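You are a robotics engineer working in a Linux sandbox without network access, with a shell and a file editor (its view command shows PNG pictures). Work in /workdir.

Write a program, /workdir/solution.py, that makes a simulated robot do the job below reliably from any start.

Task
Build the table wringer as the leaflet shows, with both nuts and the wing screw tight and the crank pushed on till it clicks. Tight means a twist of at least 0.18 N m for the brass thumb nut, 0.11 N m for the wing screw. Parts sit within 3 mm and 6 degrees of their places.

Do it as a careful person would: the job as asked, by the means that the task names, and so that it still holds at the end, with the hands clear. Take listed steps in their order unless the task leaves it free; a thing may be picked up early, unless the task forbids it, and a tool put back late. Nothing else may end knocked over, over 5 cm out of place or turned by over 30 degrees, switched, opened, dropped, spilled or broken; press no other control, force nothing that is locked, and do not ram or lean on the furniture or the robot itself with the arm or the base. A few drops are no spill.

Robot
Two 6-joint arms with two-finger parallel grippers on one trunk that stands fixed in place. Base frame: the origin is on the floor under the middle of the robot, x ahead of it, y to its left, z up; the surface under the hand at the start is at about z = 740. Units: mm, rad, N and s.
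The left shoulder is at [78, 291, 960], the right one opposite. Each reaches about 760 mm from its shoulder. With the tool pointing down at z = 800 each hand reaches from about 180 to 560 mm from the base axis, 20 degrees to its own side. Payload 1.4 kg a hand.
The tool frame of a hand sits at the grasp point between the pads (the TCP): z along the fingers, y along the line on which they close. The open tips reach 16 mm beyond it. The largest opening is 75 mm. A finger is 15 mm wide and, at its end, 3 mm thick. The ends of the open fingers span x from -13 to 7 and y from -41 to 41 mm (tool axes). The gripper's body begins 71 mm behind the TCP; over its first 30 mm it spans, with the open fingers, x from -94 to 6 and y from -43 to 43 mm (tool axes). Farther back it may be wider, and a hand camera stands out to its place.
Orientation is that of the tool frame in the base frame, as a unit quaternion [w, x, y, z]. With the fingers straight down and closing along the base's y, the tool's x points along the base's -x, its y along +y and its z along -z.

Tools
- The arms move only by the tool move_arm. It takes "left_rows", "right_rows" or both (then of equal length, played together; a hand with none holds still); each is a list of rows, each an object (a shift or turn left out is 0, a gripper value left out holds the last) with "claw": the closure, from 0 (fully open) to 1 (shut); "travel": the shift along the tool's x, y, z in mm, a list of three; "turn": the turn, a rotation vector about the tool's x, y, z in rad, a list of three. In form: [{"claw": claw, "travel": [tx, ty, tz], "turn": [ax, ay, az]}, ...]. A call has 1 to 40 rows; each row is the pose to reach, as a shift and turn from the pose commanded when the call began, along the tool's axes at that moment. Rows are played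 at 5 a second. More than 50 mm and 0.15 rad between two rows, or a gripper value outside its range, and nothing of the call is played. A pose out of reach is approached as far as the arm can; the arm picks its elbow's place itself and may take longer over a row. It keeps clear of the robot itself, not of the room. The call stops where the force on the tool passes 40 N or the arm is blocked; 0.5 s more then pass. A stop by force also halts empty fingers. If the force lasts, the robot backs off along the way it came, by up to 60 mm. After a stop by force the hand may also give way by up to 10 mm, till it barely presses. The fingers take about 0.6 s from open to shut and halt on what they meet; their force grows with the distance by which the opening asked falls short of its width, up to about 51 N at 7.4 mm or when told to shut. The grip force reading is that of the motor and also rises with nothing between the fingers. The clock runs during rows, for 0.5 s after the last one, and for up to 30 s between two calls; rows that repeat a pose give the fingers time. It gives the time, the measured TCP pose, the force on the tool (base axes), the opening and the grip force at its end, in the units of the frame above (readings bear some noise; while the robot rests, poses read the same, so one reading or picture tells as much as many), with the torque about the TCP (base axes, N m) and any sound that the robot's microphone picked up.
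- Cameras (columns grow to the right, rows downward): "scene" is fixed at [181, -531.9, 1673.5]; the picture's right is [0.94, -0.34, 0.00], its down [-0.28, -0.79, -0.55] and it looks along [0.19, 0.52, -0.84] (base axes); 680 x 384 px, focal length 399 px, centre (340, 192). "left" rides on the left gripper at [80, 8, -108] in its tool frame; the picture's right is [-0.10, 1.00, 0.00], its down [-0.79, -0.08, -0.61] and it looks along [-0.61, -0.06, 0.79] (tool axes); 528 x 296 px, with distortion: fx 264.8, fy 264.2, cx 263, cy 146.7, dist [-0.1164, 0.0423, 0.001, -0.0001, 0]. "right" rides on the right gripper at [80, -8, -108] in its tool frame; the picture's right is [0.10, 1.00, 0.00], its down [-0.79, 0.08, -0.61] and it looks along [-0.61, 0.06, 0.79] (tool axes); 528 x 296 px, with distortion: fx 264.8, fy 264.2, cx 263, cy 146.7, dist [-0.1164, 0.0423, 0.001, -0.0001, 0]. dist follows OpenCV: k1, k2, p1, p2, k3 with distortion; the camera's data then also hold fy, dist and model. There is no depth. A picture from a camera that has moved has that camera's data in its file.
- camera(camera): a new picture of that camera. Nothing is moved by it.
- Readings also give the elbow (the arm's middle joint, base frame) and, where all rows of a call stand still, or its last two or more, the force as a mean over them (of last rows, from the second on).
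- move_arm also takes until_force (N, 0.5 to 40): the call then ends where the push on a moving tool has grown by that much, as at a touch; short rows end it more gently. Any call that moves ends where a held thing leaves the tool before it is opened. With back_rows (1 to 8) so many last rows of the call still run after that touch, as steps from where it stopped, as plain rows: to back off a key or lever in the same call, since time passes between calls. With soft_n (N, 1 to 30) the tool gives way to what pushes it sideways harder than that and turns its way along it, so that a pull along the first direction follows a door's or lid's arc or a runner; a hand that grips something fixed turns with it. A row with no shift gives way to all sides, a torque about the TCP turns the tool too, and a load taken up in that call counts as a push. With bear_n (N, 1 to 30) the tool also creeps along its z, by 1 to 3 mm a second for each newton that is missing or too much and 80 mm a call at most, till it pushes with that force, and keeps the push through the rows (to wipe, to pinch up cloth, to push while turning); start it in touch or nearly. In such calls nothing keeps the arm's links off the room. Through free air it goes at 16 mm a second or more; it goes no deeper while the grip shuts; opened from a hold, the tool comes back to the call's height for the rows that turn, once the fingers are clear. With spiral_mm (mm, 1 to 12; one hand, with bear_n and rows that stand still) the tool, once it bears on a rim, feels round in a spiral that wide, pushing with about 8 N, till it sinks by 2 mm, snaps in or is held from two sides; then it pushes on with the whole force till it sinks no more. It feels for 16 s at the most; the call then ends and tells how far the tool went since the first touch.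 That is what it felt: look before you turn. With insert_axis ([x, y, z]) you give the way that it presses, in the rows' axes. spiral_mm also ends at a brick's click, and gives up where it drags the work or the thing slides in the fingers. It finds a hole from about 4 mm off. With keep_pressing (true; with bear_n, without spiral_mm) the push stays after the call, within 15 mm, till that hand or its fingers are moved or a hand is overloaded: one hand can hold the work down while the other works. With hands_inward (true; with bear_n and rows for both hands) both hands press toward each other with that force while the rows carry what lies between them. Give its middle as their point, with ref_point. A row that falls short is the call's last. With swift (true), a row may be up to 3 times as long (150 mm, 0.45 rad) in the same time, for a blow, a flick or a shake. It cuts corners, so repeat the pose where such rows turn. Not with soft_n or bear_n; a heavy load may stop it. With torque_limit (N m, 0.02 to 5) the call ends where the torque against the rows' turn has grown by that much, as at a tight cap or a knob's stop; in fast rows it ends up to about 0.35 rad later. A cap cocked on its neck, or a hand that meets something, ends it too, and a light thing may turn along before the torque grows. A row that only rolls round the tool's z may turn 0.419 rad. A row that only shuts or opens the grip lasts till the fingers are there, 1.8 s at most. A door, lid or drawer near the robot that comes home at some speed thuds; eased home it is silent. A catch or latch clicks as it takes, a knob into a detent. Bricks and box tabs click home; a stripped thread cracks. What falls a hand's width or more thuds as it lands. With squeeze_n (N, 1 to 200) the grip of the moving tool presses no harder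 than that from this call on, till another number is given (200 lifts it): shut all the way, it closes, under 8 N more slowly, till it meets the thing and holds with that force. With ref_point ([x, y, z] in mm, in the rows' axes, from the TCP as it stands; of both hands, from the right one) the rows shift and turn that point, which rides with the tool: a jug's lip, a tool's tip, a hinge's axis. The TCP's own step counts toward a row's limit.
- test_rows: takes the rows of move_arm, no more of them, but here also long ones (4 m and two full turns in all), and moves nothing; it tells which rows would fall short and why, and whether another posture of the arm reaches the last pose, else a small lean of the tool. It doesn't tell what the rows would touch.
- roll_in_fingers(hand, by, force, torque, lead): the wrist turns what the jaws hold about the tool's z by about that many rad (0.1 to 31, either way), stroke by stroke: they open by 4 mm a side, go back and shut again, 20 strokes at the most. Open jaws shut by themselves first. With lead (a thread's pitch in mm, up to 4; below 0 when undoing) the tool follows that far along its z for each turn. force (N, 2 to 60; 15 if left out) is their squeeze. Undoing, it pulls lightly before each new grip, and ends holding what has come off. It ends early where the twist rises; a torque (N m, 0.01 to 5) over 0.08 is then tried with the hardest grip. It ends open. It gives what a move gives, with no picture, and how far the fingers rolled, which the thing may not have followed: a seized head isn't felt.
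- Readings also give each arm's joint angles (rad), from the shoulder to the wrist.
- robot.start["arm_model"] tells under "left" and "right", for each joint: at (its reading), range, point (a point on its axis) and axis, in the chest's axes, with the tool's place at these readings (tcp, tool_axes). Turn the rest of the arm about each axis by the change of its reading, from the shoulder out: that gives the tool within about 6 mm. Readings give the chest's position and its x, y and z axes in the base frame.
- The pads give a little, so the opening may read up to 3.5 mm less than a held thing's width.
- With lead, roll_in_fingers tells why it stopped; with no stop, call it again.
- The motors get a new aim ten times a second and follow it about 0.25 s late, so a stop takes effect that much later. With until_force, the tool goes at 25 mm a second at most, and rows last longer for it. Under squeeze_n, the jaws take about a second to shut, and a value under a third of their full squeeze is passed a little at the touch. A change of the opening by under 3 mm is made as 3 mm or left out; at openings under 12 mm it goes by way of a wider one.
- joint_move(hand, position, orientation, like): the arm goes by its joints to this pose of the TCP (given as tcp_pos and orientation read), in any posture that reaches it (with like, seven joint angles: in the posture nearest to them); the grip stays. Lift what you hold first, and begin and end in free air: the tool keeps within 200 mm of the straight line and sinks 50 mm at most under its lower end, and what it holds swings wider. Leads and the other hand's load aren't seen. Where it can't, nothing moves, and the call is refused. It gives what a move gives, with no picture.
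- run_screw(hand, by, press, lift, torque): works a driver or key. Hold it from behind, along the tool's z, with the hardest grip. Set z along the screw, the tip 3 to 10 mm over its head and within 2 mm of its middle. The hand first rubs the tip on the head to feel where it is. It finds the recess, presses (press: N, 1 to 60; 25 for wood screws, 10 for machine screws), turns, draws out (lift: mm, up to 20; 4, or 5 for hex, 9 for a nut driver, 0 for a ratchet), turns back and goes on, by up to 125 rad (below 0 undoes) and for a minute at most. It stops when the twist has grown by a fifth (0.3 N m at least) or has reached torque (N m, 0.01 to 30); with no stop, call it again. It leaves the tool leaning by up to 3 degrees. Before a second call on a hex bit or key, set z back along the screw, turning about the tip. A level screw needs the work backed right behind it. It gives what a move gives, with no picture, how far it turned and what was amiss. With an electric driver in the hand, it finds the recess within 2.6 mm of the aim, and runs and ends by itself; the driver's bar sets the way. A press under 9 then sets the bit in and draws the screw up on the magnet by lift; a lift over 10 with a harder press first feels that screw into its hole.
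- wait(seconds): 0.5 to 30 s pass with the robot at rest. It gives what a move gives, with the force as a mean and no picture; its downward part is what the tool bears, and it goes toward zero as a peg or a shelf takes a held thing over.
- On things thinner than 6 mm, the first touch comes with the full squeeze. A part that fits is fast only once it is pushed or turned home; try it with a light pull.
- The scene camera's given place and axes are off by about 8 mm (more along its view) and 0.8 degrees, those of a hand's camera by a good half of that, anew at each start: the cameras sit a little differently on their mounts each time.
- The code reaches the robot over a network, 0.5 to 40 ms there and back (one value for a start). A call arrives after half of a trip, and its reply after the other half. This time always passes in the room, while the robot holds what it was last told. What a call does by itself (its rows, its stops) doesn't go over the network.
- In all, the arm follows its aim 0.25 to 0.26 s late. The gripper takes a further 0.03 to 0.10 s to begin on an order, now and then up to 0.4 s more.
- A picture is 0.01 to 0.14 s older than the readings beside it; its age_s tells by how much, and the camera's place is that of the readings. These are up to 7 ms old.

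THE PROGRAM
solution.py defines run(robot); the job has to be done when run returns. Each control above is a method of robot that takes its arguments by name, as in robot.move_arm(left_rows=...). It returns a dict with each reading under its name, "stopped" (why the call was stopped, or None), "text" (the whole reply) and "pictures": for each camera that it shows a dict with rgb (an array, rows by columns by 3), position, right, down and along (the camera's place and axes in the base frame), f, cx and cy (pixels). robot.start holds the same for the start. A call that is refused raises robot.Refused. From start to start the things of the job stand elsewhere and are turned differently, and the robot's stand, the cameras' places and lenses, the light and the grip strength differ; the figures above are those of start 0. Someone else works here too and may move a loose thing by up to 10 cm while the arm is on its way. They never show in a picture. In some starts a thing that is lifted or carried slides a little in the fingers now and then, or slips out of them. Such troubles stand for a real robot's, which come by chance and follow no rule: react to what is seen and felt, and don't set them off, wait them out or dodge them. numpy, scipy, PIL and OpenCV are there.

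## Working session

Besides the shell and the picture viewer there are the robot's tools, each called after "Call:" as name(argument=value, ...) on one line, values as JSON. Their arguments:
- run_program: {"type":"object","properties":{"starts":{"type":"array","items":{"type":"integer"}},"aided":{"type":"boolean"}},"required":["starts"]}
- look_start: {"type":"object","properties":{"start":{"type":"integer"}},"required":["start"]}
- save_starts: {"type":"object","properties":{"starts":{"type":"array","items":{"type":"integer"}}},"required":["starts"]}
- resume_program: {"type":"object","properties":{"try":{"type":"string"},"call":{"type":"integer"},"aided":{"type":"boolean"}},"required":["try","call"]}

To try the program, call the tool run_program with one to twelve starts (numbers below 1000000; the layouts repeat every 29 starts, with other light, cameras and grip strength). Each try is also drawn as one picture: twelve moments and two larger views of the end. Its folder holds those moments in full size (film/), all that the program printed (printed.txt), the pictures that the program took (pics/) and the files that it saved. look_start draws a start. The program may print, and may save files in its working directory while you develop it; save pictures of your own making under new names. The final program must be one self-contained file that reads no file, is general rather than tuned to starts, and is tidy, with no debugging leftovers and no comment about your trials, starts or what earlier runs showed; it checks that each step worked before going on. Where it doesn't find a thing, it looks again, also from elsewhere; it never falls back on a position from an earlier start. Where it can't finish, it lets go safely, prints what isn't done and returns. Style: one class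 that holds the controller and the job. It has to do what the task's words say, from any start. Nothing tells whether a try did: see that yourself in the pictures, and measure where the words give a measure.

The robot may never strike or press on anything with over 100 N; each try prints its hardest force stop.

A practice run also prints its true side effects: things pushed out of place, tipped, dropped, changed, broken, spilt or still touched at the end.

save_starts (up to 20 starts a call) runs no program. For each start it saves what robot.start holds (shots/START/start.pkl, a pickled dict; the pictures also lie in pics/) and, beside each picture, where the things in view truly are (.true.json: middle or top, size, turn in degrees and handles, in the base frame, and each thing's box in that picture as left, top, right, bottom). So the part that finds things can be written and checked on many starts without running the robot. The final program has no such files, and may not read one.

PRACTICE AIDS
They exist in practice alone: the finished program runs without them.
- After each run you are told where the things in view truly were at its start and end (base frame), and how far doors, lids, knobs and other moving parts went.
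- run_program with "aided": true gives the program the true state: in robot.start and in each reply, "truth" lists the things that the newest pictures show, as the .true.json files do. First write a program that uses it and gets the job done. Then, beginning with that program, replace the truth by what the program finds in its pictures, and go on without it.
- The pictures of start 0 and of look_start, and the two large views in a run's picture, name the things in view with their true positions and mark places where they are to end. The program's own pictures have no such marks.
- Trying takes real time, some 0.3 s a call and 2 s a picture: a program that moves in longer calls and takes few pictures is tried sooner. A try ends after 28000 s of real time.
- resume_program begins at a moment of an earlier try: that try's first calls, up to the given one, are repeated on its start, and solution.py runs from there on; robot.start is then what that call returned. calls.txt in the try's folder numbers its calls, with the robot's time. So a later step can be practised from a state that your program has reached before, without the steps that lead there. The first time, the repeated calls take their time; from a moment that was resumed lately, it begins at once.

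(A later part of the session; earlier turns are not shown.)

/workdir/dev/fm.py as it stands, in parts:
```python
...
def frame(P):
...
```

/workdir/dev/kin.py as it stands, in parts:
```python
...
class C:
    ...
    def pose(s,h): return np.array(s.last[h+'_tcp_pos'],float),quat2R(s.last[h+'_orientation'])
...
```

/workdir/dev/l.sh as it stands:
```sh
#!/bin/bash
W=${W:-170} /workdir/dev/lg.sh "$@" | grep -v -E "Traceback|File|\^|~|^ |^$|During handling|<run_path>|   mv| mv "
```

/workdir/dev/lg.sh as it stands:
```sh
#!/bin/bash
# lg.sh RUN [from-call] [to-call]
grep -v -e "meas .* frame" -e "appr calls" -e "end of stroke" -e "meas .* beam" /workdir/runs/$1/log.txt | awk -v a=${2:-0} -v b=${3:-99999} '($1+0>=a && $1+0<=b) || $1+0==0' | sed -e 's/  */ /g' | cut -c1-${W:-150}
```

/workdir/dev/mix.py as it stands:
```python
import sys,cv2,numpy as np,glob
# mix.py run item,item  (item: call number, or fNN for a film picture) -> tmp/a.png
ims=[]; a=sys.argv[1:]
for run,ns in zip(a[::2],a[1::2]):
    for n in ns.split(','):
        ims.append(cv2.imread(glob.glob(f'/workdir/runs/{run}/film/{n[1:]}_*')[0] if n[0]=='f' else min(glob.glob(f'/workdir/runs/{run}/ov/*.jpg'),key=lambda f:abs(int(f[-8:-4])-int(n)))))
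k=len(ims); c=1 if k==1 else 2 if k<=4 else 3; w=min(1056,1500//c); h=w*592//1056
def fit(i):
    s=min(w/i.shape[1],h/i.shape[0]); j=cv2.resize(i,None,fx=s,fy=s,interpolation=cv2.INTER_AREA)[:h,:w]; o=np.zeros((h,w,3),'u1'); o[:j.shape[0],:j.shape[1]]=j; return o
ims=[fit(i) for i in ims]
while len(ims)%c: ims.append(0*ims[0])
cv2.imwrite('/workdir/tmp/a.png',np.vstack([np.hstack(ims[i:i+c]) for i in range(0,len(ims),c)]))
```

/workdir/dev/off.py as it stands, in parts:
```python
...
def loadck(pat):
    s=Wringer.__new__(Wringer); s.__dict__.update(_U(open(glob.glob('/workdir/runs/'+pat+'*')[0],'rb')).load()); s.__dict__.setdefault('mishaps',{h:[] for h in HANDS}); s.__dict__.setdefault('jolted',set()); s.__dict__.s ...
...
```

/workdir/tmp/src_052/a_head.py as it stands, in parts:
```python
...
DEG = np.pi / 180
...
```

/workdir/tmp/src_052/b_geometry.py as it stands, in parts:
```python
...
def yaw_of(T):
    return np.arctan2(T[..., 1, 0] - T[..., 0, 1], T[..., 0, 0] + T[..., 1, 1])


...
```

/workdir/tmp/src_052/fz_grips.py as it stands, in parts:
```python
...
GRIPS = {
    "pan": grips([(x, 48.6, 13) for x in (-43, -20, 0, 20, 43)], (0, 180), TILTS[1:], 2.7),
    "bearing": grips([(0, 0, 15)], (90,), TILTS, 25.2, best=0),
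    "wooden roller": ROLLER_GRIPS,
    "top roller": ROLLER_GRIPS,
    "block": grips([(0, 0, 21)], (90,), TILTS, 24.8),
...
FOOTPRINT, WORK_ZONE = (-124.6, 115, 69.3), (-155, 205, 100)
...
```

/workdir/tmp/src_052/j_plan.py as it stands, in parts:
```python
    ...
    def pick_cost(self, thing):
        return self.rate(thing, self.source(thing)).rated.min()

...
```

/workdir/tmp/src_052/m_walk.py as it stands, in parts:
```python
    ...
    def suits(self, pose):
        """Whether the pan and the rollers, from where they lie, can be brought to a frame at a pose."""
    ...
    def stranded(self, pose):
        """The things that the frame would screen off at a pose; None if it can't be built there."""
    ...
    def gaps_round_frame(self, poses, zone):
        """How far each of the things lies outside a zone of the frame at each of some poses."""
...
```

```bash
cd /workdir && W=190 dev/l.sh 052_start302 | grep -v "PLAN \(pan\|wooden\|top\)" | head -90; tail -30 runs/052_start302/log.txt | cut -c1-200; cat runs/052_start302/printed.txt | tail -30
```

```text
44 56s CK survey cpu 43 rss 362
44 56s walks 1047 (10.4, [(1, -45), (1, 35), (1, -40), (-1, 25)], ['beam', 'spring', 'board', 'block', 'nut', 'block'], array([407., -79.]), -122)
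44 56s next_walk cpu 44
44 56s PLAN spring left cost 2.2 tilt 30 zz 1.0>1.00 at [ 1.5 0. 16.4] [467.9 -77.9 740. ] -> [520. 420. 740.] cpu 0.0
48 94s meas 48 spring share 0.96 n 111 sur 0 [-1.6 -0.5 0.9] [-0.1 0.1 0.1]
51 100s shut 11.6 [-3.2, 2.6, 2.1]
52 102s > move_arm | stopped in row 7 (left hand): the held thing left the tool; the commanded pose is now the measured one
53 103s shut 0.0 [1.3, -1.1, -0.8]
53 103s RECOVER
73 163s ARRIVAL right [-5.6 4.4 -1. ]
81 178s meas 79 spring share 0.55 n 171 sur 3 BAD [-0.2 8. -1. ] [ 0.1 -0.1 -4.3]
81 178s meas 81 spring share 0.49 n 238 sur 0 BAD [0.7 0.3 0.4] [-0. 0. 0.1]
97 234s ARRIVAL right [-6.3 3.8 -1.8]
107 261s ARRIVAL right [-9.1 3.2 1. ]
108 261s meas 106 spring share 0.52 n 114 sur 0 BAD [ 0.3 3. -0.1] [ 0. -0. -1.]
108 261s meas 108 spring share 0.72 n 255 sur 0 [-1. -0.5 0.1] [ 0. 0. -0.1]
108 261s walks 1069 (10.4, [(1, -45), (1, 35), (1, -40), (-1, 25)], ['beam', 'spring', 'board', 'block', 'nut', 'block'], array([407., -79.]), -122)
108 261s next_walk cpu 46
108 261s PLAN spring left cost 4.1 tilt 30 zz 1.0>1.00 at [ 1.5 0. 16.4] [486.4 -82. 740. ] -> [520. 420. 740.] cpu 0.0
113 305s meas 113 spring share 0.38 n 67 sur 6 BAD [ 0.3 -5.5 0.5] [-0.1 0. 0.3]
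113 305s meas 113 spring share 0.46 n 102 sur 1 BAD [-1.7 -1.5 0.5] [-0.1 0.1 0.2]
115 309s meas 115 spring share 0.70 n 232 sur 1 [ 1.7 -1.2 -0.8] [ 0.1 -0. 0.1]
121 319s shut 3.2 [-12.2, 10.0, 1.3]
123 322s walks 1067 (10.4, [(1, -45), (1, 35), (1, -40), (-1, 25)], ['beam', 'spring', 'board', 'block', 'nut', 'block'], array([407., -79.]), -122)
123 322s next_walk cpu 44
123 322s PLAN spring right cost 2.2 tilt 30 zz 1.0>1.00 at [ 1.5 0. 16.4] [487.5 -80.5 740. ] -> [325. 150. 740.] cpu 0.1
127 366s ARRIVAL right [-6.6 4.5 -0.3]
128 366s meas 128 spring share 0.30 n 103 sur 0 BAD [-0.9 -7.1 0. ] [-0. -0. 1.9]
128 366s meas 128 spring share 0.40 n 76 sur 0 BAD [4.7 2.2 0. ] [ 0. -0. 3.1]
130 371s meas 130 spring share 0.46 n 234 sur 0 BAD [-4.7 4.6 -0.4] [0. 0. 0.3]
130 371s meas 130 spring share 0.42 n 221 sur 0 BAD [-8. -2.1 0.2] [-0. -0. 1.5]
132 376s RECOVER
139 390s meas 137 spring share 0.71 n 259 sur 0 [ 0.3 -0.4 0.5] [-0. -0. 0.]
139 390s meas 139 spring share 0.61 n 257 sur 1 BAD [ 0.5 0.7 -0.8] [0.1 0.1 0.2]
139 390s walks 1134 (10.4, [(1, -45), (1, 35), (1, -40), (-1, 25)], ['beam', 'spring', 'board', 'block', 'nut', 'block'], array([407., -79.]), -122)
139 390s next_walk cpu 66
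139 390s PLAN spring left cost 4.6 tilt 30 zz 1.0>1.00 at [ 1.5 0. 16.4] [477.2 -83.2 740. ] -> [520. 420. 740.] cpu 0.1
142 402s meas 142 spring share 0.42 n 73 sur 6 BAD [ 0.2 -5.4 0.7] [-0.1 0.1 0.3]
142 402s meas 142 spring share 0.40 n 106 sur 1 BAD [-0.6 -1.8 0.4] [-0. 0. 0.9]
144 407s meas 144 spring share 0.48 n 240 sur 1 BAD [ 1.9 -2.5 -0. ] [-0. -0. 0.1]
144 407s meas 144 spring share 0.49 n 239 sur 1 BAD [ 2. -2.7 -0.2] [ 0. -0. 0.2]
146 413s RECOVER
154 430s meas 152 spring share 0.72 n 126 sur 0 [-0.5 1.7 0.2] [-0. 0. 1.9]
154 430s meas 154 spring share 0.53 n 259 sur 4 BAD [ 0.5 -0.3 1.4] [-0.1 0.1 -0.9]
154 430s walks 1078 (10.4, [(1, -45), (1, 35), (1, -40), (-1, 25)], ['beam', 'spring', 'board', 'block', 'nut', 'block'], array([407., -79.]), -122)
154 430s next_walk cpu 49
154 430s PLAN spring left cost 4.3 tilt 30 zz 1.0>1.00 at [ 1.5 0. 16.4] [474.8 -83.3 740. ] -> [520. 420. 740.] cpu 0.0
157 466s meas 157 spring share 0.38 n 75 sur 5 BAD [-0.9 -5.9 0.5] [-0.1 0.1 -0.2]
157 466s meas 157 spring share 0.29 n 76 sur 1 BAD [-0.2 -3.5 0.2] [-0. 0. -0.5]
159 471s meas 159 spring share 0.50 n 262 sur 2 BAD [-0.1 0.2 1. ] [-0.1 0.1 -1.3]
159 471s meas 159 spring share 0.62 n 262 sur 2 [-0. -0.6 -0.1] [-0. -0.1 -2.1]
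164 483s shut 3.2 [-9.0, 6.6, 3.9]
166 486s walks 1078 (10.4, [(1, -45), (1, 35), (1, -40), (-1, 25)], ['beam', 'spring', 'board', 'block', 'nut', 'block'], array([407., -79.]), -122)
166 486s next_walk cpu 48
166 486s PLAN spring right cost 2.2 tilt 30 zz 1.0>1.00 at [ 1.5 0. 16.4] [475.4 -83.4 740. ] -> [325. 150. 740.] cpu 0.1
167 523s ARRIVAL left [ 7.1 3.3 -1.4]
171 531s meas 171 spring share 0.26 n 78 sur 0 BAD [ 0.6 0. -0. ] [ 0. -0. 2.7]
171 531s meas 171 spring share 0.46 n 111 sur 1 BAD [4.4 7. 0.1] [-0. -0. 5.]
173 537s meas 173 spring share 0.70 n 260 sur 1 [ 2. 12.5 -0.4] [0.1 0. 1.7]
178 549s shut 3.2 [-8.6, -2.8, 3.8]
180 553s walks 1132 (10.4, [(1, -45), (1, 35), (1, -40), (-1, 25)], ['beam', 'spring', 'board', 'block', 'nut', 'block'], array([407., -79.]), -122)
180 553s next_walk cpu 50
180 553s PLAN spring left cost 4.9 tilt 45 zz 1.0>1.00 at [ 2.1 0. 16.9] [463.1 -82. 740. ] -> [520. 420. 740.] cpu 0.1
184 597s meas 184 spring share 0.28 n 49 sur 0 BAD [-3.1 -3.3 0.2] [-0. 0. -2.8]
184 597s meas 184 spring share 0.36 n 68 sur 1 BAD [-2.8 8.2 0.2] [-0. 0. -0.7]
186 603s meas 186 spring share 0.15 n 193 sur 3 BAD [ 1.6 12.6 -0.2] [ 0. -0. 11.4]
186 603s meas 186 spring share 0.41 n 197 sur 0 BAD [-4.3 2.8 -0.1] [ 0. -0. -2.2]
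188 609s RECOVER
199 644s ARRIVAL right [ 7.1 -3.5 -7.7]
211 680s ARRIVAL right [ 6.7 2.7 -1.3]
220 702s ARRIVAL left [ 7.6 2.5 -1.8]
AttributeError: 'NoneType' object has no attribute 'model'
246 785s CK crash cpu 451 rss 398
226 722s   meas 226 frame share 0.92 n 267 sur 12  [ 4.4  1.8 -0.3] [-0.  -0.2 -0.4]
229 731s   meas 229 frame share 0.58 n 97 sur 1 BAD [-0.7 -0.8 -0.7] [-0.  0.  0.]
229 731s   meas 229 frame share 0.63 n 99 sur 0 BAD [-0.7 -0.5 -1.5] [ 0.1  0.3 -0.1]
234 747s   meas 234 frame share 0.89 n 355 sur 4  [-0.4  1.4  2.6] [ 0.2 -0.2  0.1]
246 785s   meas 246 frame share 0.92 n 524 sur 5  [1.7 1.6 0.8] [-0.   0.  -0.1]
Traceback (most recent call last):
  File "solution.py", line 3289, in run
    try: script(s)
         ~~~~~~^^^
  File "solution.py", line 3293, in script
    def script(s): s.job()
                   ~~~~~^^
  File "solution.py", line 3272, in job
    if not any(t.seat for t in s.things): s.persist(s.place_frame); s.ck('placed')
                                          ~~~~~~~~~^^^^^^^^^^^^^^^
  File "solution.py", line 3107, in persist
    self.recover()
    ~~~~~~~~~~~~^^
  File "solution.py", line 3260, in recover
    super().recover()
    ~~~~~~~~~~~~~~~^^
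  File "solution.py", line 3096, in recover
    if self.missing() and self.uncover():
                          ~~~~~~~~~~~~^^
  File "solution.py", line 3054, in uncover
    (x, y, _), level = abs(thing.model.corners).max(0), flat(*thing.pose[:2, 3], yaw_of(thing.pose))
                           ^^^^^^^^^^^
AttributeError: 'NoneType' object has no attribute 'model'

246 785s CK crash cpu 451 rss 398
Setback: the spring slipped in the fingers.
Setback: the grip on the spring missed.
Setback: the spring is not where it was.
Setback: the spring is not where it was.
Setback: the grip on the spring missed.
Setback: the grip on the spring missed.
Setback: the spring is not where it was.
CRASH AttributeError: 'NoneType' object has no attribute 'model'
```

```bash
cd /workdir && grep -n "^FAR\|FAR =" src/*.py; W=200 dev/l.sh 052_start307 | grep -v "PLAN \(pan\|wooden\|top\)" | tail -60; tail -12 runs/052_start307/log.txt | cut -c1-200; cat runs/052_start307/printed.txt | tail; ls -la --time-style=full-iso runs/052_start307
```

```text
src/d_shapes.py:101:FAR = 64.0
161 371s SWING -1 20 left 53.2 [-94.8 0. 167.4] [-171.7 0. 54.1]
166 410s shut 53.9 [3.5, -1.1, 2.7]
174 425s frame [454. 269.1] 174 miss [ 0.7 -0.2 0. ] [ 0. 0. -0.4]
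174 425s CK swing cpu 970 rss 425
174 425s walks 5 (1.5, [(1, 40)], [], array([438., 177.]), -146)
174 425s next_walk cpu 9
174 425s SWING 1 40 left 53.2 [103.1 0. 168.5] [-177.3 0. 31.3]
178 443s shut 54.0 [2.6, 0.4, 5.5]
191 474s frame [420.9 178.2] -145 miss [ 13.7 -10.4 0. ] [0. 0. 0.9]
191 474s CK swing cpu 980 rss 425
191 474s walks 8 (2.5, [(1, -5)], [], array([411., 185.]), -150)
191 474s walks 56 (3.3, [(-1, 15), (-1, -10)], [], array([432., 203.]), -140)
191 474s walks 24 (4.4, [(1, 25), (1, -20)], ['nut'], array([399., 137.]), -140)
191 474s walks 187 (4.2, [(-1, 15), (1, 25), (1, -30)], ['nut'], array([378., 172.]), -135)
191 474s walks 40 (5.2, [(1, 30), (-1, 15), (1, -30)], ['nut'], array([357., 139.]), -130)
191 474s walks 70 (5.3, [(-1, -40), (1, -45), (-1, -50), (-1, -20)], [], array([358., 142.]), 60)
191 474s next_walk cpu 264
191 474s walks 8 (2.5, [(1, -5)], [], array([411., 185.]), -150)
191 474s walks 56 (3.3, [(-1, 15), (-1, -10)], [], array([432., 203.]), -140)
191 474s walks 24 (4.4, [(1, 25), (1, -20)], ['nut'], array([399., 137.]), -140)
191 474s walks 187 (4.2, [(-1, 15), (1, 25), (1, -30)], ['nut'], array([378., 172.]), -135)
191 474s walks 40 (5.2, [(1, 30), (-1, 15), (1, -30)], ['nut'], array([357., 139.]), -130)
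191 474s walks 70 (5.3, [(-1, -40), (1, -45), (-1, -50), (-1, -20)], [], array([358., 142.]), 60)
191 474s next_walk cpu 282
191 474s walks 8 (2.5, [(1, -5)], [], array([411., 185.]), -150)
191 474s walks 56 (3.3, [(-1, 15), (-1, -10)], [], array([432., 203.]), -140)
191 474s walks 24 (4.4, [(1, 25), (1, -20)], ['nut'], array([399., 137.]), -140)
191 474s walks 187 (4.2, [(-1, 15), (1, 25), (1, -30)], ['nut'], array([378., 172.]), -135)
191 474s walks 40 (5.2, [(1, 30), (-1, 15), (1, -30)], ['nut'], array([357., 139.]), -130)
191 474s walks 70 (5.3, [(-1, -40), (1, -45), (-1, -50), (-1, -20)], [], array([358., 142.]), 60)
191 474s next_walk cpu 254
191 474s walks 8 (2.5, [(1, -5)], [], array([411., 185.]), -150)
191 474s walks 56 (3.3, [(-1, 15), (-1, -10)], [], array([432., 203.]), -140)
191 474s walks 24 (4.4, [(1, 25), (1, -20)], ['nut'], array([399., 137.]), -140)
191 474s walks 187 (4.2, [(-1, 15), (1, 25), (1, -30)], ['nut'], array([378., 172.]), -135)
191 474s walks 40 (5.2, [(1, 30), (-1, 15), (1, -30)], ['nut'], array([357., 139.]), -130)
191 474s walks 70 (5.3, [(-1, -40), (1, -45), (-1, -50), (-1, -20)], [], array([358., 142.]), 60)
191 474s next_walk cpu 275
191 474s walks 8 (2.5, [(1, -5)], [], array([411., 185.]), -150)
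191 474s walks 56 (3.3, [(-1, 15), (-1, -10)], [], array([432., 203.]), -140)
191 474s walks 24 (4.4, [(1, 25), (1, -20)], ['nut'], array([399., 137.]), -140)
191 474s walks 187 (4.2, [(-1, 15), (1, 25), (1, -30)], ['nut'], array([378., 172.]), -135)
191 474s walks 40 (5.2, [(1, 30), (-1, 15), (1, -30)], ['nut'], array([357., 139.]), -130)
191 474s walks 70 (5.3, [(-1, -40), (1, -45), (-1, -50), (-1, -20)], [], array([358., 142.]), 60)
191 474s next_walk cpu 271
191 474s walks 8 (2.5, [(1, -5)], [], array([411., 185.]), -150)
191 474s walks 56 (3.3, [(-1, 15), (-1, -10)], [], array([432., 203.]), -140)
191 474s walks 24 (4.4, [(1, 25), (1, -20)], ['nut'], array([399., 137.]), -140)
191 474s walks 187 (4.2, [(-1, 15), (1, 25), (1, -30)], ['nut'], array([378., 172.]), -135)
191 474s walks 40 (5.2, [(1, 30), (-1, 15), (1, -30)], ['nut'], array([357., 139.]), -130)
191 474s walks 70 (5.3, [(-1, -40), (1, -45), (-1, -50), (-1, -20)], [], array([358., 142.]), 60)
191 474s next_walk cpu 278
191 474s walks 8 (2.5, [(1, -5)], [], array([411., 185.]), -150)
191 474s walks 56 (3.3, [(-1, 15), (-1, -10)], [], array([432., 203.]), -140)
191 474s walks 24 (4.4, [(1, 25), (1, -20)], ['nut'], array([399., 137.]), -140)
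191 474s walks 187 (4.2, [(-1, 15), (1, 25), (1, -30)], ['nut'], array([378., 172.]), -135)
191 474s walks 40 (5.2, [(1, 30), (-1, 15), (1, -30)], ['nut'], array([357., 139.]), -130)
191 474s walks 70 (5.3, [(-1, -40), (1, -45), (-1, -50), (-1, -20)], [], array([358., 142.]), 60)
191 474s next_walk cpu 292
191 474s CK crash cpu 2896 rss 425
  File "solution.py", line 3108, in persist
    return action(*arguments)
  File "solution.py", line 2637, in place_frame
    walk = self.next_walk()
  File "solution.py", line 3280, in next_walk
    try: return super().next_walk()
                ~~~~~~~~~~~~~~~~~^^
  File "solution.py", line 2632, in next_walk
    raise Setback("no way is found to bring the frame within reach")
<run_path>.Setback: no way is found to bring the frame within reach

191 474s CK crash cpu 2896 rss 425
Setback: no way is found to bring the frame within reach.
Setback: no way is found to bring the frame within reach.
Setback: no way is found to bring the frame within reach.
Setback: no way is found to bring the frame within reach.
Setback: no way is found to bring the frame within reach.
Setback: no way is found to bring the frame within reach.
Setback: no way is found to bring the frame within reach.
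Setback: no way is found to bring the frame within reach.
Setback: no way is found to bring the frame within reach.
CRASH <run_path>.Setback: no way is found to bring the frame within reach
total 24888
drwxr-xr-x   5 agent agent    4096 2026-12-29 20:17:17.790862988 +0000 .
drwxr-xr-x 162 agent agent    4096 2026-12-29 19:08:10.698688071 +0000 ..
drwxr-xr-x   2 agent agent   12288 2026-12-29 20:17:18.046862999 +0000 .link
-rw-r--r--   1 agent agent 4192448 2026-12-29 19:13:51.466247417 +0000 ck0044_survey.pkl
-rw-r--r--   1 agent agent 4197553 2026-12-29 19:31:43.761220591 +0000 ck0145_swing.pkl
-rw-r--r--   1 agent agent 4197562 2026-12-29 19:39:29.120632822 +0000 ck0161_swing.pkl
-rw-r--r--   1 agent agent 4197561 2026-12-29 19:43:49.382448726 +0000 ck0174_swing.pkl
-rw-r--r--   1 agent agent 4197551 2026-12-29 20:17:17.794506463 +0000 ck0191_crash.pkl
-rw-r--r--   1 agent agent 4197551 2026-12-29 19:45:06.521470430 +0000 ck0191_swing.pkl
-rw-r--r--   1 agent agent   78600 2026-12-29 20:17:17.794506463 +0000 log.txt
drwxr-xr-x   2 agent agent    4096 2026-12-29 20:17:17.809886054 +0000 ov
drwxr-xr-x   2 agent agent    4096 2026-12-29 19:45:06.470781528 +0000 pics
-rw-r--r--   1 agent agent     795 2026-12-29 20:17:17.790862988 +0000 printed.txt
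-rw-r--r--   1 agent agent  176559 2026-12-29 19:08:10.702525044 +0000 solution.py
```

```bash
cd /workdir && python3 dev/mix.py 052_start302 48,81,108,115,139,173 && grep -n "spring" src/*.py | cut -c1-220
```

```text
src/e_parts.py:53:def spring_shape():
src/e_parts.py:83:    "spring": spring_shape(),
src/fz_grips.py:50:    "spring": grips([(0, 0, 19)], (0,), TILTS, 12, (6,)),
src/fz_grips.py:126:    "spring": [tugs([(x, 0, 3) for x in (-45, 0, 45)], 34)],
src/fz_grips.py:163:    [seat("spring", 0, 0, 145, (176,), 224)],
src/fz_grips.py:177:           "spring": twist(np.outer(np.arange(-2, 3), (4.5, 0, 0, 0, 0, 0))
src/fz_grips.py:182:LOOSE = {"pan": 2.4, "spring": 2.7}
src/fz_grips.py:224:GROUPS = [{"beam": 1, "pan": 1, "wooden roller": 1, "spring": 1}, {"top roller": 1},
src/n_job.py:202:        for view in range(thing.kind == "spring", 7):
```

View /workdir/tmp/a.png

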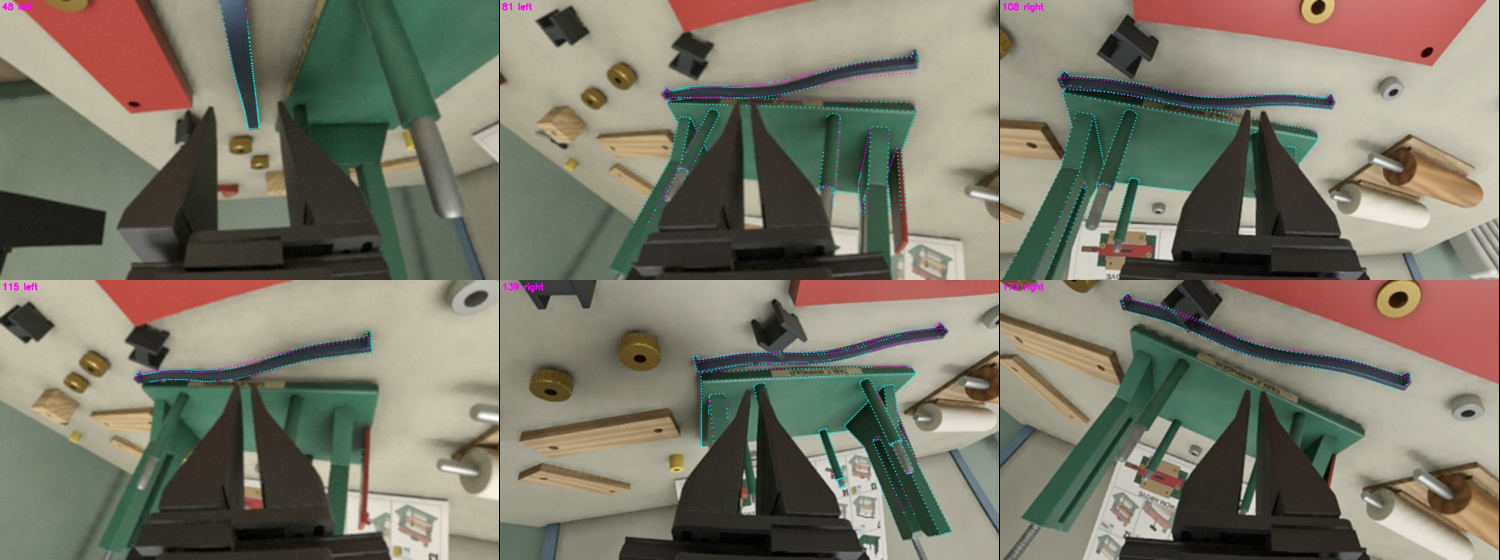

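```bash
cd /workdir && sed -n 1,111p src/e_parts.py; sed -n 1,54p src/fz_grips.py; sed -n 100,232p src/fz_grips.py
```

```text
# ---------------------------------------------------------------------------------------------
# The wringer. Its x runs along the rollers to the crank, its front is at -y. The origin of each
# part is in the middle of its underside; that of a roller, crank or screw is on its axis.

SIGNS = (1, -1)
STUDS = ((100.0, -16.5), (-100.0, 16.5))
PIN_X, PIN_Y = 60.0, 57.6


def frame_shape():
    pieces = [box(-124.6, 115, -69.3, 69.3, 3, 13.6, "green"),
              prism([(-24, 13.6), (24, 13.6), (14, 99.6), (-14, 99.6)], "x", -123, -119.4, "red")]
    for stud in STUDS:
        pieces += [rod(stud, "z", 175.5, 215.8, 3.7, "steel"),
                   rod(stud, "z", 215.8, 219.5, 3.7, "steel", 2.2)]
    for s in SIGNS:
        pieces.append(prism([(-49.3, 13.6), (49.3, 13.6), (26.6, 58), (-26.6, 58)], "x",
                            s * 92.5, s * 107.5, "green"))
        for t in SIGNS:
            pin, tip = (s * PIN_X, t * PIN_Y), 93.3 if t > 0 else 112.3
            post = [(6.9, 58), (26.6, 58), (26.6, 175.5), (10.8, 175.5), (6.9, 169.8)]
            pieces += [prism([(t * y, z) for y, z in post], "x", s * 92.5, s * 107.5, "green"),
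                       rod(pin, "z", 13.6, 87.9, 5.6, "green"), rod(pin, "z", 87.9, tip, 4, "steel"),
                       rod(pin, "z", tip, tip + 5.4, 4, "steel", 2.8)]
    return solid(pieces, 4)


def slider_shape(x, y, core, prongs, stuff):
    """A bearing or pressure block: a core between two flanges, each with two prongs."""
    pieces = [box(-8.95, 8.95, -5.55, 5.55, *core, stuff)]
    for s in SIGNS:
        pieces.append(box(s * 8.95, s * x, -y, y, *core, stuff))
        pieces += [box(s * 8.95, s * x, t * 7.25, t * y, *prongs, stuff) for t in SIGNS]
    return solid(pieces, 1.5)


def pan_shape():
    floor = [(s * x, t * y) for s, t, order in ((1, 1, 1), (-1, 1, -1), (-1, -1, 1), (1, -1, -1))
             for x, y in ((88.8, 45), (84, 49.9))[::order]]
    pieces = [prism(floor, "z", 0, 2, "white")]
    for s in SIGNS:
        for low, high, stuff in ((0, 19.9, "wall"), (19.9, 20, "rim")):
            pieces += [box(-84, 84, s * 47.2, s * 49.9, low, high, stuff),
                       box(s * 86.1, s * 88.8, -45, 45, low, high, stuff)]
    return solid(pieces, 4)


def roller_shape(long_end, stuff):
    return solid([rod((0, 0), "x", -85.4, 85.4, 22, stuff), rod((0, 0), "x", -115.6, -85.4, 6, "steel"),
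                  rod((0, 0), "x", 85.4, long_end, 6, "steel")])


def spring_shape():
    bow = ((0, 20.6), (20, 19.2), (45, 13.6), (80, 8.3), (117.8, 8.3))
    pieces = [box(s * 115.3, s * 117.8, -6, 6, 0, 5.8, "blue") for s in SIGNS]
    pieces += [prism([(s * a, b), (s * c, d), (s * c, d - 2.5), (s * a, b - 2.5)], "y", -6, 6, "blue")
               for s in SIGNS for (a, b), (c, d) in zip(bow, bow[1:])]
    return solid(pieces)


def screw_shape():
    wing = [box(-23.9, 23.9, -2.3, 2.3, 44.13, 59.57, "black"),
            box(-23.9, 23.9, -5.57, 5.57, 47.4, 56.3, "black")]
    wing += [rod((s * 2.3, z), "x", -22.9, 22.9, 3.3, "black") for s in SIGNS for z in (47.4, 56.3)]
    return solid(wing + [rod((0, 0), "z", 40.3, 57.5, 7.8, "black"), rod((0, 0), "z", 2, 40.3, 3.85, "steel"),
                         rod((0, 0), "z", 0, 2, 2.3, "steel", 3.85)], 1.5, rocking=5 * DEG)


def crank_shape():
    return solid([rod((0, 0), "x", 0, 21.4, 11.7, "red"), rod((0, 0), "x", -0.02, 0.01, 6.9, "hole"),
                  box(12.1, 18.7, 9, 65.4, -7.4, 7.4, "red"),
                  rod((60, 0), "x", 18.7, 25.7, 5, "beech", 12), rod((60, 0), "x", 25.7, 66, 12, "beech"),
                  rod((60, 0), "x", 66, 69, 12, "beech", 10.5)], 2)


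SHAPES = {
    "frame": frame_shape(),
    "pan": pan_shape(),
    "bearing": slider_shape(12.6, 14, (0, 15.8), (15.8, 21.3), "brass"),
    "wooden roller": roller_shape(137, "beech"),
    "top roller": roller_shape(115.6, "white"),
    "block": slider_shape(12.4, 13.6, (7.3, 25.9), (0, 7.3), "black"),
    "spring": spring_shape(),
    "beam": solid([box(-114, 114, -27, 27, 0, 16, "red"), rod((0, 0), "z", 16, 20.1, 10.4, "brass"),
                   hole((0, 0), 20.1, 4.45)] + [hole(stud, 16, 4.45) for stud in STUDS]),
    "collar": solid([rod((0, 0), "z", 0, 12, 9.5, "steel"), hole((0, 0), 12, 4.3)], 1.5),
    "nut": solid([rod((0, 0), "z", 5.2, 17, 13.35, "brass"), hole((0, 0), 17, 4.15)], 1.5),
    "screw": screw_shape(),
    "board": solid([box(-80, 80, -25, 25, 0, 12, "wood")]
                   + [hole((s * PIN_X, 0), 12, 4.7) for s in SIGNS]),
    "guide": solid([rod((0, 0), "z", 0, 22, 10.1, "yellow"), hole((0, 0), 22, 4.4)], 1.5),
    "crank": crank_shape(),
    "holder": solid([box(-21.7, 21.7, -21.7, 21.7, 0, 37.5, "wood"), hole((0, 0), 37.5, 4.85)], 2),
    "cradle": solid([box(-82, 82, -72, 72, 0, 8, "wood")]
                    + [box(-75, 75, s * y - 3, s * y + 3, 8, 15, "wood")
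                       for s in SIGNS for y in (21, 61)], 4),
    "leaflet": solid([prism([(0, 5), (150, 265), (152, 264), (2, 4)], "y", -211, 211, "paper")], 8),
}
# The front of the robot's own beam, which may hide things from a hand's camera.
SHELF = solid([box(100, 157, y, y + 80, 800, 843, "black") for y in range(-400, 400, 80)], 40)
# How a thing lies on the table, where it does not stand on its origin; on what else it may lie.
LYING = {"wooden roller": shift(0, 0, 22), "top roller": shift(0, 0, 22), "crank": shift(0, 0, 11.9),
         "screw": shift(0, 40, 7.8) @ spin("x", 90 * DEG)}
SUPPORTS = {"wooden roller": ("cradle", 8), "top roller": ("cradle", 8)}
# Into how many like sectors a turn about the vertical divides; 0 for round things.
FOLDS = {"frame": 1, "wooden roller": 1, "screw": 1, "crank": 1, "leaflet": 1, "holder": 4,
         "collar": 0, "nut": 0, "guide": 0}


def folds_of(kind, pose):
    return FOLDS.get(kind, 2) if abs(pose[2, 2]) > 0.5 else 1
# ---------------------------------------------------------------------------------------------
# How each part may be gripped, and where it belongs.

def grips(points, yaws, tilts, width, depths=(9,), best=10):
    """Tool poses in a part's axes that pinch it at a depth beyond the TCP; angles in degrees."""
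    k, yaw, tilt, depth = grid(range(len(points)), yaws, tilts, depths)
    at = np.array(points, float)[k]
    poses = shift(at) @ spin("z", yaw * DEG) @ spin("y", -tilt * DEG) @ DOWN @ shift(0, 0, -depth)
    return Record(poses=poses, width=width, tilts=tilt, costs=(
        np.minimum(((tilt - best) / 45) ** 2, 4) + (at[:, 0] / 50) ** 2 + (depth - depths[0]) / 4))


def joined(*sets):
    return Record(width=sets[0].width, **{key: np.concatenate([vars(one)[key] for one in sets])
                                          for key in ("poses", "tilts", "costs")})


def clear_of_crank(choice, opening, back=0):
    """Those of some tool poses at which the fingers, drawn back along x, are clear of the crank."""
    balls = hand_balls("left", opening)
    centres = apply(shift(back, 0, 0) @ choice.poses, balls[:, :3])
    gaps = distance(SHAPES["crank"], centres.reshape(-1, 3)).reshape(len(centres), -1) - balls[:, 3]
    return Record(**{key: value[gaps.min(1) > 2] if np.ndim(value) else value
                     for key, value in vars(choice).items()})


def two_sided(choice):
    """Grips from above, and their mirror images from below."""
    mirrored = np.diag([1, 1, -1, 1]) @ choice.poses @ np.diag([1, -1, 1, 1])
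    return joined(choice, Record(**{**vars(choice), "poses": mirrored}))


def pushes():
    """Tool poses in the crank's axes that put the edge of the shut fingertips on the end of its hub."""
    side, slope, roll = grid(np.arange(-120, 121, 20), np.arange(15, 76, 10), np.arange(0, 360, 30))
    turns = spin("x", side * DEG) @ spin("z", -slope * DEG) @ spin("y", -90 * DEG) @ spin("z", roll * DEG)
    tips = (1, 0, 16) - np.clip(4 * turns[:, 0, :3], -1, 1) * (5.5, 2.8, 0)
    return clear_of_crank(Record(poses=shift(21.4, 0, 0) @ turns @ shift(-tips), costs=slope / 60), 0, 4)


PUSHES = pushes()
TILTS = (-30, -20, -10, 0, 10, 20, 30, 38, 45)
ROLLER_GRIPS = grips([(x, 0, 0) for x in (-40, -20, 0, 20, 40)], (0, 180), TILTS[1:], 44, (4, 9, 12))
GRIPS = {
    "pan": grips([(x, 48.6, 13) for x in (-43, -20, 0, 20, 43)], (0, 180), TILTS[1:], 2.7),
    "bearing": grips([(0, 0, 15)], (90,), TILTS, 25.2, best=0),
    "wooden roller": ROLLER_GRIPS,
    "top roller": ROLLER_GRIPS,
    "block": grips([(0, 0, 21)], (90,), TILTS, 24.8),
    "spring": grips([(0, 0, 19)], (0,), TILTS, 12, (6,)),
    "beam": grips([(x, 0, 12) for x in (-20, 0, 20)], (0,), TILTS, 54, (7,)),
    "collar": grips([(0, 0, 10.5)], (0,), TILTS[1:], 19, (9.5,)),
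    "nut": grips([(0, 0, 13)], (0,), TILTS[1:], 26.7, (7,)),
    "screw": grips([(0, 0, 51.5)], (90,), (-90, -70, -50, -42, 0, 42, 50, 70, 90), 49, (12,), best=0),
def pinches(heights, opening, corner=0, rolls=0):
    return [tugs([(0, 0, z) for z in heights], opening, np.arange(-9, 10, 2), corner, rolls)]


def presses(points, opening, toll, manner="press"):
    """Fingertips on top of a flat thing, to draw it along."""
    top = tugs(points, opening, (6,))
    return [Record(poses=top.poses, costs=top.costs + toll, width=opening, manner=manner)]


def shoves(kind):
    """For each side of a flat thing, fingertips beside it to push it."""
    model, sorts = SHAPES[kind], []
    for way in np.array([(0, 1, 0), (0, -1, 0), (1, 0, 0), (-1, 0, 0)]):
        side = tugs([(0, 0, 3) - way * (model.high + mm) for mm in (12, 19, 28)], 24, (6,))
        square = abs(side.poses[:, :3, 1] @ way) < 0.4
        costs = side.costs + distance(model, apply(side.poses, (0, 0, 16))) / 15 + 2 * abs(way[0])
        sorts.append(Record(poses=side.poses[square], costs=costs[square], width=24, manner="shove", way=way))
    return sorts


# Rough holds on things as they lie, for those that are out of the reach of all proper grips.
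TUGS = {
    "pan": [tugs([(x, y, 6) for s in SIGNS for x, y in ((87.5 * s, 0), (0, 48.6 * s))], 30)],
    "bearing": pinches((3, 6), 50, 18), "block": pinches((8, 13, 16, 2.5, 2.5), 46, 18, (0, 0, 0, 28, -28)),
    "nut": pinches((3, 6), 45), "collar": pinches((2.5,), 38), "guide": pinches((5, 10), 40),
    "spring": [tugs([(x, 0, 3) for x in (-45, 0, 45)], 34)],
    "screw": [tugs([(0, 10, 2.5), (0, -8, 2.5)], 74)],
    "crank": [tugs([(10, 0, 3), (15, 30, 3), (45, 60, 3)], 48)],
    "beam": (shoves("beam") + presses([(0, 0, 23)], 38, 2, "press and pinch")
             + presses([(x, y, 23) for x in (-70, -30, 30, 70) for y in (-12, 0, 12)], 24, 10)),
    "board": shoves("board") + presses([(x, y, 19) for x in range(-40, 41, 20) for y in (-12, 0, 12)], 24, 8),
}
# What a grip costs that is only a last resort.
POOR = 10
# How far a long thing may have swung round between the fingertips.
PIVOTS = about((0, 0, 8), spin("y", np.arange(-90, 91, 30) * DEG))

# The motions that leave a part as it was.
HALF_TURNS, ANY_TURN = spin("z", np.array([0, np.pi])), spin("z", np.arange(24) * 15 * DEG)
ROLLS = spin("x", np.array([0, -9, 9, -17, 17, -24, 24, -31, 31]) * DEG)
ALIKE = {"wooden roller": ROLLS, "top roller": ROLLS, "crank": np.eye(4)[None],
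         "collar": ANY_TURN, "nut": ANY_TURN, "guide": ANY_TURN}


def seat(kind, x, y, z, touches, free, drops=(0,), slants=(0,), rest=0, bias=0, axis=(0, 0, 1)):
    """A part's place in the frame. It may catch at the heights `touches`, is clear of all at the
    height `free`, and may be let go `drops` above its place, `bias` along x from it and rolled
    about x by `slants` (degrees); a thread holds it up by `rest`."""
    level = np.dot((x, y, z), axis)
    return Record(kind=kind, pose=shift(x, y, z) @ spin("x", -90 * DEG * axis[0]), drops=drops,
                  slants=np.multiply(slants, DEG), touches=np.subtract(touches, level), free=free - level,
                  rest=rest, bias=np.array([bias, 0, 0]), axis=np.array(axis, float))


# The hand has no room right above a board's place, so a board is slanted outward, set on the tips
# of its pins and left to slide down them.
STEPS = [
    [seat("pan", 0, 0, 14, (176, 118, 88, 37), 234, (0, 8, 16, 25))],
    [seat("bearing", 100 * s, 0, 58, (176,), 228, (20, 30, 40, 50, 60, 70), bias=s) for s in SIGNS],
    [seat("wooden roller", 0, 0, 80, (182, 101), 234, (0, 8))],
    [seat("top roller", 0, 0, 124, (182,), 234)],
    [seat("block", 100 * s, 0, 123.5, (176, 168), 228, (12, 18, 26), bias=s) for s in SIGNS],
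    [seat("spring", 0, 0, 145, (176,), 224)],
    [seat("beam", 0, 0, 176, (219,), 234)],
    [seat("collar", *stud, 192, (219,), 234) for stud in STUDS],
    [seat("nut", *stud, 204, (219,), 234, rest=8) for stud in STUDS],
    [seat("screw", 0, 0, 167, (196.1,), 211, rest=9)],
    [seat("board", 0, s * PIN_Y, 88, (tip,), tip + 18, (tip - 96,), (-19 * s, -22 * s))
     for s, tip in zip(SIGNS, (98.7, 117.7))],
    [seat("guide", PIN_X * s, -PIN_Y, 100, (118,), 133) for s in SIGNS],
    [seat("crank", 118.5, 0, 80, (138,), 160, axis=(1, 0, 0))],
]
# Shifts along the camera's line of sight, for further tries at a part that catches.
ASIDES = (0, 0, 2.5, -2.5)
# How the parts may be turned in their seats; the crank hangs askew till it is pushed home.
WOBBLES = {"screw": spin("z", np.arange(-45, 45, 5) * DEG),
           "spring": twist(np.outer(np.arange(-2, 3), (4.5, 0, 0, 0, 0, 0))
                           + np.outer((-1, -1, 0, 1, 1), (0, 0, 0, 0, 1.4 * DEG, 0))),
           "crank": twist(np.outer(np.arange(-8, 9, 4).repeat(3), (0, 0, 0, DEG, 0, 0))
                          + np.outer((0, 5, 9) * 5, (0, 0, 0, 0, 0, DEG)))}
# How far off their seats the parts may lie that nothing centres.
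LOOSE = {"pan": 2.4, "spring": 2.7}
# Where a threaded part is pinched to be turned, the least width that it has there, the angle after
# which it looks the same to the fingers, and the twist (N m) to which it is brought.
PITCH = 1.25
THREADS = {"nut": Record(height=13, depth=7, opening=42, least=21, sector=5 * DEG, twist=0.3),
           "screw": Record(height=51.5, depth=7, opening=64, least=10, sector=90 * DEG, twist=0.25)}

# The frame is too heavy to be carried or dragged, but one end of it can be lifted and swung round.
# From these stations (x, yaw and a range of y) the arms reach all of its seats.
STATIONS = np.array([flat(x, y, yaw * DEG) for x, yaws, first, last in (
    (350, (35, 215), -140, 10), (350, (46, 226), -140, 120), (350, (55, 235), -180, 220),
    (364, (28,), -130, 240), (378, (34, 214), -130, 10), (378, (45, 225), -180, 240),
    (378, (55, 64, 235, 244), -180, 70), (406, (35, 215), 30, 240), (406, (46, 226), -180, 10),
    (406, (57, 237), -180, 70), (436, (50, 230), -200, -150), (436, (35, 215), 130, 240))
    for yaw in yaws for y in range(first, last + 1, 25)])
CHEEKS = np.array([(100.0, 0, 0), (-100.0, 0, 0)])
CHEEK_GRIPS = (grips([(100, 17 * s, 160) for s in SIGNS], (90, -90), (0, 20, 35), 15),
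               grips([(100, 0, 160)], (0, 180), (0, 20, 35), 53.2))
HEAVE = 30
FOOTPRINT, WORK_ZONE = (-124.6, 115, 69.3), (-155, 205, 100)
LANDMARKS = skin("frame", 14)[::4]
FIXTURES = ("leaflet", "cradle", "holder")


def apart(poses, others):
    """For two stacks of the frame's poses, how far its two cheeks have to go from one to the other."""
    a, b = ((apply(T, CHEEKS) @ (1, 1j, 0)).astype("c8") for T in (poses, others))
    return abs(a[:, None, 0] - b[:, 0]) + abs(a[:, None, 1] - b[:, 1])


def swinging(end, angle, shares):
    """The frame's motion while one end swings; it turns on the leading corner of the other."""
    x, y = np.where(end > 0, FOOTPRINT[0], FOOTPRINT[1]), 55 * end * np.sign(angle)
    return about(np.stack([x, y, 0 * x], -1), spin("z", angle * shares))


def thing_at(kind, pose):
    return Record(kind=kind, model=SHAPES[kind], pose=pose, hand=None, seat=None, sits=False,
                  lost=False, unsure=False, askew=False, begun=False, laid=False, snags=0)


# The things to be found, the larger ones first, and the first views of each hand.
GROUPS = [{"beam": 1, "pan": 1, "wooden roller": 1, "spring": 1}, {"top roller": 1},
          {"board": 2, "crank": 1},
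          {"holder": 1, "screw": 1, "block": 2, "bearing": 2, "nut": 2, "guide": 2, "collar": 2}]
VIEWS = [(240, 480, 1020, 20, 3), (330, 480, 1060, 15, 15), (330, 400, 1025, 85, 0),
         (330, 200, 1025, 60, 0), (330, 120, 1060, -15, 15), (240, 130, 1020, -20, 3),
         (330, 330, 1025, -80, 0), (300, 520, 1020, -60, 0)]


CELLS = np.stack(grid(np.arange(170, 730, 20), np.arange(-720, 721, 20), TABLE + 8), 1)
```

```bash
cd /workdir && sed -n 1,41p src/m_walk.py; W=170 dev/l.sh 052_start307 | grep -v "PLAN \(pan\|wooden\|top\)" | grep -v "meas\|load\|shut" | head -50; cat > tmp/t3.py <<'E'
exec(open('/workdir/dev/off.py').read())
import resource; print('rss',resource.getrusage(0).ru_maxrss/1e3)
s=loadck('052_start307/ck0191_swing')
for t in s.things: print(t.kind,t.pose[:3,3],round(yaw_of(t.pose)/DEG),t.lost,s.pick_cost(t) if t.kind in GRIPS else '')
t0=time.process_time(); r=s.stranded(s.frame.pose); print('stranded',None if r is None else [t.kind for t in r],time.process_time()-t0, s.suits(s.frame.pose))
gaps = s.gaps_round_frame(s.frame.pose, WORK_ZONE); print([(t.kind,round(g)) for t,g in zip(s.things,gaps) if g<30])
print(s.table)
E
OMP_NUM_THREADS=1 python3 tmp/t3.py
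```

```text
    # -- bringing the frame within reach --------------------------------------------------------

    def suits(self, pose):
        """Whether the pan and the rollers, from where they lie, can be brought to a frame at a pose."""
        kept, gaps = (self.things, self.frame), self.gaps_round_frame(pose, WORK_ZONE)
        staying = [thing for thing, gap in zip(self.things, gaps) if gap > 0 and thing is not self.frame]
        self.frame = thing_at("frame", pose)
        self.things = [self.frame] + staying
        try:
            for (spot,), thing in product((STEPS[0], STEPS[2], STEPS[3]), staying):
                if thing.kind == spot.kind and not (self.movable(thing) and self.pick_cost(thing) > POOR):
                    direct = not self.movable(thing) and self.bearable <= 2 * POOR
                    if max(leg.cost for leg in self.plan(thing, self.seating(spot), direct)) > self.bearable:
                        return False
            return True
        except Setback:
            return False
        finally:
            self.things, self.frame = kept

    def stranded(self, pose):
        """The things that the frame would screen off at a pose; None if it can't be built there."""
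        kept, screened = (self.things, self.frame), []
        self.frame = thing_at("frame", pose)
        self.things = [self.frame] + [thing for thing in self.things if thing.kind in FIXTURES]
        try:
            for spot in (spot for step in STEPS for spot in step):
                part = thing_at(spot.kind, pose @ spot.pose)
                self.things.append(part)
                costs = self.rate(part, self.seating(spot)).rated
                if (costs.min() > 5.5 or (spot.kind in THREADS and not self.turning(part, spot))
                        or (spot.kind == "crank" and not self.pushing(part, spot))):
                    return None
                screened += [thing for thing in kept[0] if thing.kind == spot.kind
                             and norm((thing.pose - pose)[:2, 3]) < 330
                             and not self.handy(thing, soon=thing.pose[0, 3] < pose[0, 3])]
        finally:
            self.things, self.frame = kept
        return screened if all(map(self.movable, screened)) and self.suits(pose) else None

    @staticmethod
44 55s CK survey cpu 42 rss 360
44 55s walks 441 (8.4, [(1, 50), (1, -45), (1, 30), (-1, 25)], ['beam', 'spring', 'board', 'block'], array([435., 208.]), -145)
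44 55s walks 563 (9.3, [(1, 35), (1, -25), (1, 40), (-1, 30), (1, -20)], ['beam', 'spring', 'board', 'block'], array([405., 204.]), -145)
44 55s walks 1346 (9.6, [(1, 25), (1, 45), (-1, 20), (1, -30)], ['beam', 'spring', 'board', 'nut', 'block'], array([433., 133.]), -145)
44 55s next_walk cpu 243
44 55s PLAN spring right cost 2.4 tilt 38 zz 1.0>1.00 at [ 1.8 0. 16.6] [392.5 183.8 740. ] -> [ 400. -360. 740.] cpu 0.0
58 113s PLAN beam left cost 2.0 tilt 10 zz 1.0>1.00 at [ 0.3 0. 10. ] [320.7 275.7 740. ] -> [385. 435. 740.] cpu 0.1
74 141s PLAN board right cost 3.8 tilt 45 zz 1.0>1.00 at [-0.4 0. 10.9] [529.2 11.4 740. ] -> [ 520. -180. 740.] cpu 0.1
80 156s > move_arm | stops so far: 1, the hardest at 40 N stopped in row 4 (right hand): the force on the tool passed its limit at 40 N (the readings are from after the s
83 167s ARRIVAL right [-9.3 6.1 9.3]
93 191s walks 138 (6.1, [(1, 50), (1, -45), (1, 30), (-1, 25)], ['board', 'block'], array([436., 206.]), -145)
93 191s walks 210 (7.4, [(1, 50), (1, -50), (1, 45), (1, -10), (-1, 25)], ['board', 'block'], array([409., 204.]), -145)
93 191s walks 365 (7.4, [(1, 50), (1, -50), (-1, -50), (1, -20), (-1, -40)], ['board', 'block'], array([377., 148.]), 45)
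93 191s next_walk cpu 161
93 191s PLAN board left cost 3.4 tilt 45 zz 1.0>1.00 at [-0.4 0. 10.9] [529.2 10.7 740. ] -> [ 535. -120. 740.] cpu 0.1
95 197s ARRIVAL right [-9. 5.7 8.6]
110 224s PLAN block left cost 2.0 tilt 10 zz 1.0>1.00 at [ 0. 0. 21.] [339.9 70.1 740. ] -> [280. -90. 740.] cpu 0.1
125 249s SWING 1 50 left 53.2 [105.2 0. 167.4] [171.7 -0. -54.1]
145 301s frame [493.4 126.8] -154 miss [ 15.1 -15.5 0. ] [0. 0. 0.8]
145 301s CK swing cpu 461 rss 425
145 301s walks 8 (4.3, [(1, -45), (1, 50)], ['nut'], array([410., 110.]), -149)
145 301s walks 179 (3.5, [(1, -35), (1, 20), (-1, 25)], [], array([433., 208.]), -144)
145 301s walks 98 (4.0, [(1, -50), (1, 40), (-1, 15)], [], array([403., 182.]), -149)
145 301s walks 33 (4.9, [(1, 15), (-1, 50), (1, -35)], ['nut'], array([348., 163.]), -124)
145 301s walks 8 (5.7, [(1, 5), (-1, 45), (1, -30)], ['bearing'], array([378., 208.]), -134)
145 301s walks 235 (4.6, [(1, -50), (-1, -50), (1, -35), (-1, -35)], [], array([403., 178.]), 36)
145 301s next_walk cpu 173
145 301s walks 8 (4.3, [(1, -45), (1, 50)], ['nut'], array([410., 110.]), -149)
145 301s walks 179 (3.5, [(1, -35), (1, 20), (-1, 25)], [], array([433., 208.]), -144)
145 301s walks 98 (4.0, [(1, -50), (1, 40), (-1, 15)], [], array([403., 182.]), -149)
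145 301s walks 33 (4.9, [(1, 15), (-1, 50), (1, -35)], ['nut'], array([348., 163.]), -124)
145 301s walks 8 (5.7, [(1, 5), (-1, 45), (1, -30)], ['bearing'], array([378., 208.]), -134)
145 301s walks 235 (4.6, [(1, -50), (-1, -50), (1, -35), (-1, -35)], [], array([403., 178.]), 36)
145 301s next_walk cpu 152
145 301s SWING 1 -50 left 53.2 [103.1 0. 168.5] [-177.3 0. 31.3]
146 336s ARRIVAL right [-9.3 6.5 8.7]
161 371s frame [425.6 235.5] 154 miss [19.5 4.1 0. ] [ 0. 0. -1.6]
161 371s CK swing cpu 787 rss 425
161 371s walks 42 (2.6, [(-1, 20), (1, 40)], [], array([439., 177.]), -146)
161 371s walks 23 (4.1, [(1, 50), (-1, 20)], ['nut'], array([371., 174.]), -136)
161 371s walks 9 (4.9, [(1, 30), (-1, 25)], ['bearing'], array([394., 232.]), -151)
161 371s walks 226 (3.3, [(-1, -50), (1, -30), (-1, -30)], [], array([379., 171.]), 44)
161 371s walks 148 (4.2, [(-1, -45), (1, -15), (-1, -35)], [], array([342., 150.]), 59)
161 371s walks 59 (4.5, [(-1, -40), (1, -45), (-1, -40)], [], array([405., 221.]), 29)
161 371s next_walk cpu 172
161 371s walks 42 (2.6, [(-1, 20), (1, 40)], [], array([439., 177.]), -146)
161 371s next_walk cpu 10
161 371s SWING -1 20 left 53.2 [-94.8 0. 167.4] [-171.7 0. 54.1]
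174 425s frame [454. 269.1] 174 miss [ 0.7 -0.2 0. ] [ 0. 0. -0.4]
174 425s CK swing cpu 970 rss 425
rss 160.348
frame [420.9  178.23 740.  ] -145 False 
leaflet [745.51 207.9  740.  ] -1 False 
beam [384.11 434.54 740.  ] 0 False 0.0
spring [ 400.71 -359.97  740.  ] 150 False 0.0
wooden roller [560.79 539.87 770.  ] -90 False 1.2079639925621604
pan [410.39 588.93 740.  ] 92 False 0.0
top roller [642.79 538.9  770.  ] 90 False inf
crank [ 317.38 -142.75  751.9 ] -89 False 0.047432
board [ 534.69 -119.48  740.  ] 105 False 0.03328431430032616
board [ 691.77 -111.73  740.  ] 4 False 0.4733553560106604
holder [ 445.88 -181.13  740.  ] -1 False 
guide [ 366.66 -269.09  740.  ] 0 False 0.0
guide [ 603.49 -291.34  740.  ] 0 False 0.024691358024691357
collar [ 430.3  -317.02  740.  ] 0 False 0.0
nut [290.69 -16.68 740.  ] 0 False 0.0
nut [329.59 -80.38 740.  ] 0 False 0.0
block [278.71 -89.05 740.  ] 0 False 0.0
bearing [301.98 509.96 740.  ] 102 False 0.0
block [ 480.43 -343.73  740.  ] 157 False 0.0
bearing [414.95 372.61 740.  ] 92 False 0.0
collar [442.59 -63.68 740.  ] 0 False 0.0
screw [ 669.2  -177.82  747.8 ] -9 False inf
cradle [600.02 537.72 740.  ] -90 False 
stranded None 9.753018661 False
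[('nut', 0)]
[[  -0.02    1.   -823.07]
 [  -1.      0.    253.72]
 [  -0.02   -1.   -432.09]]
```

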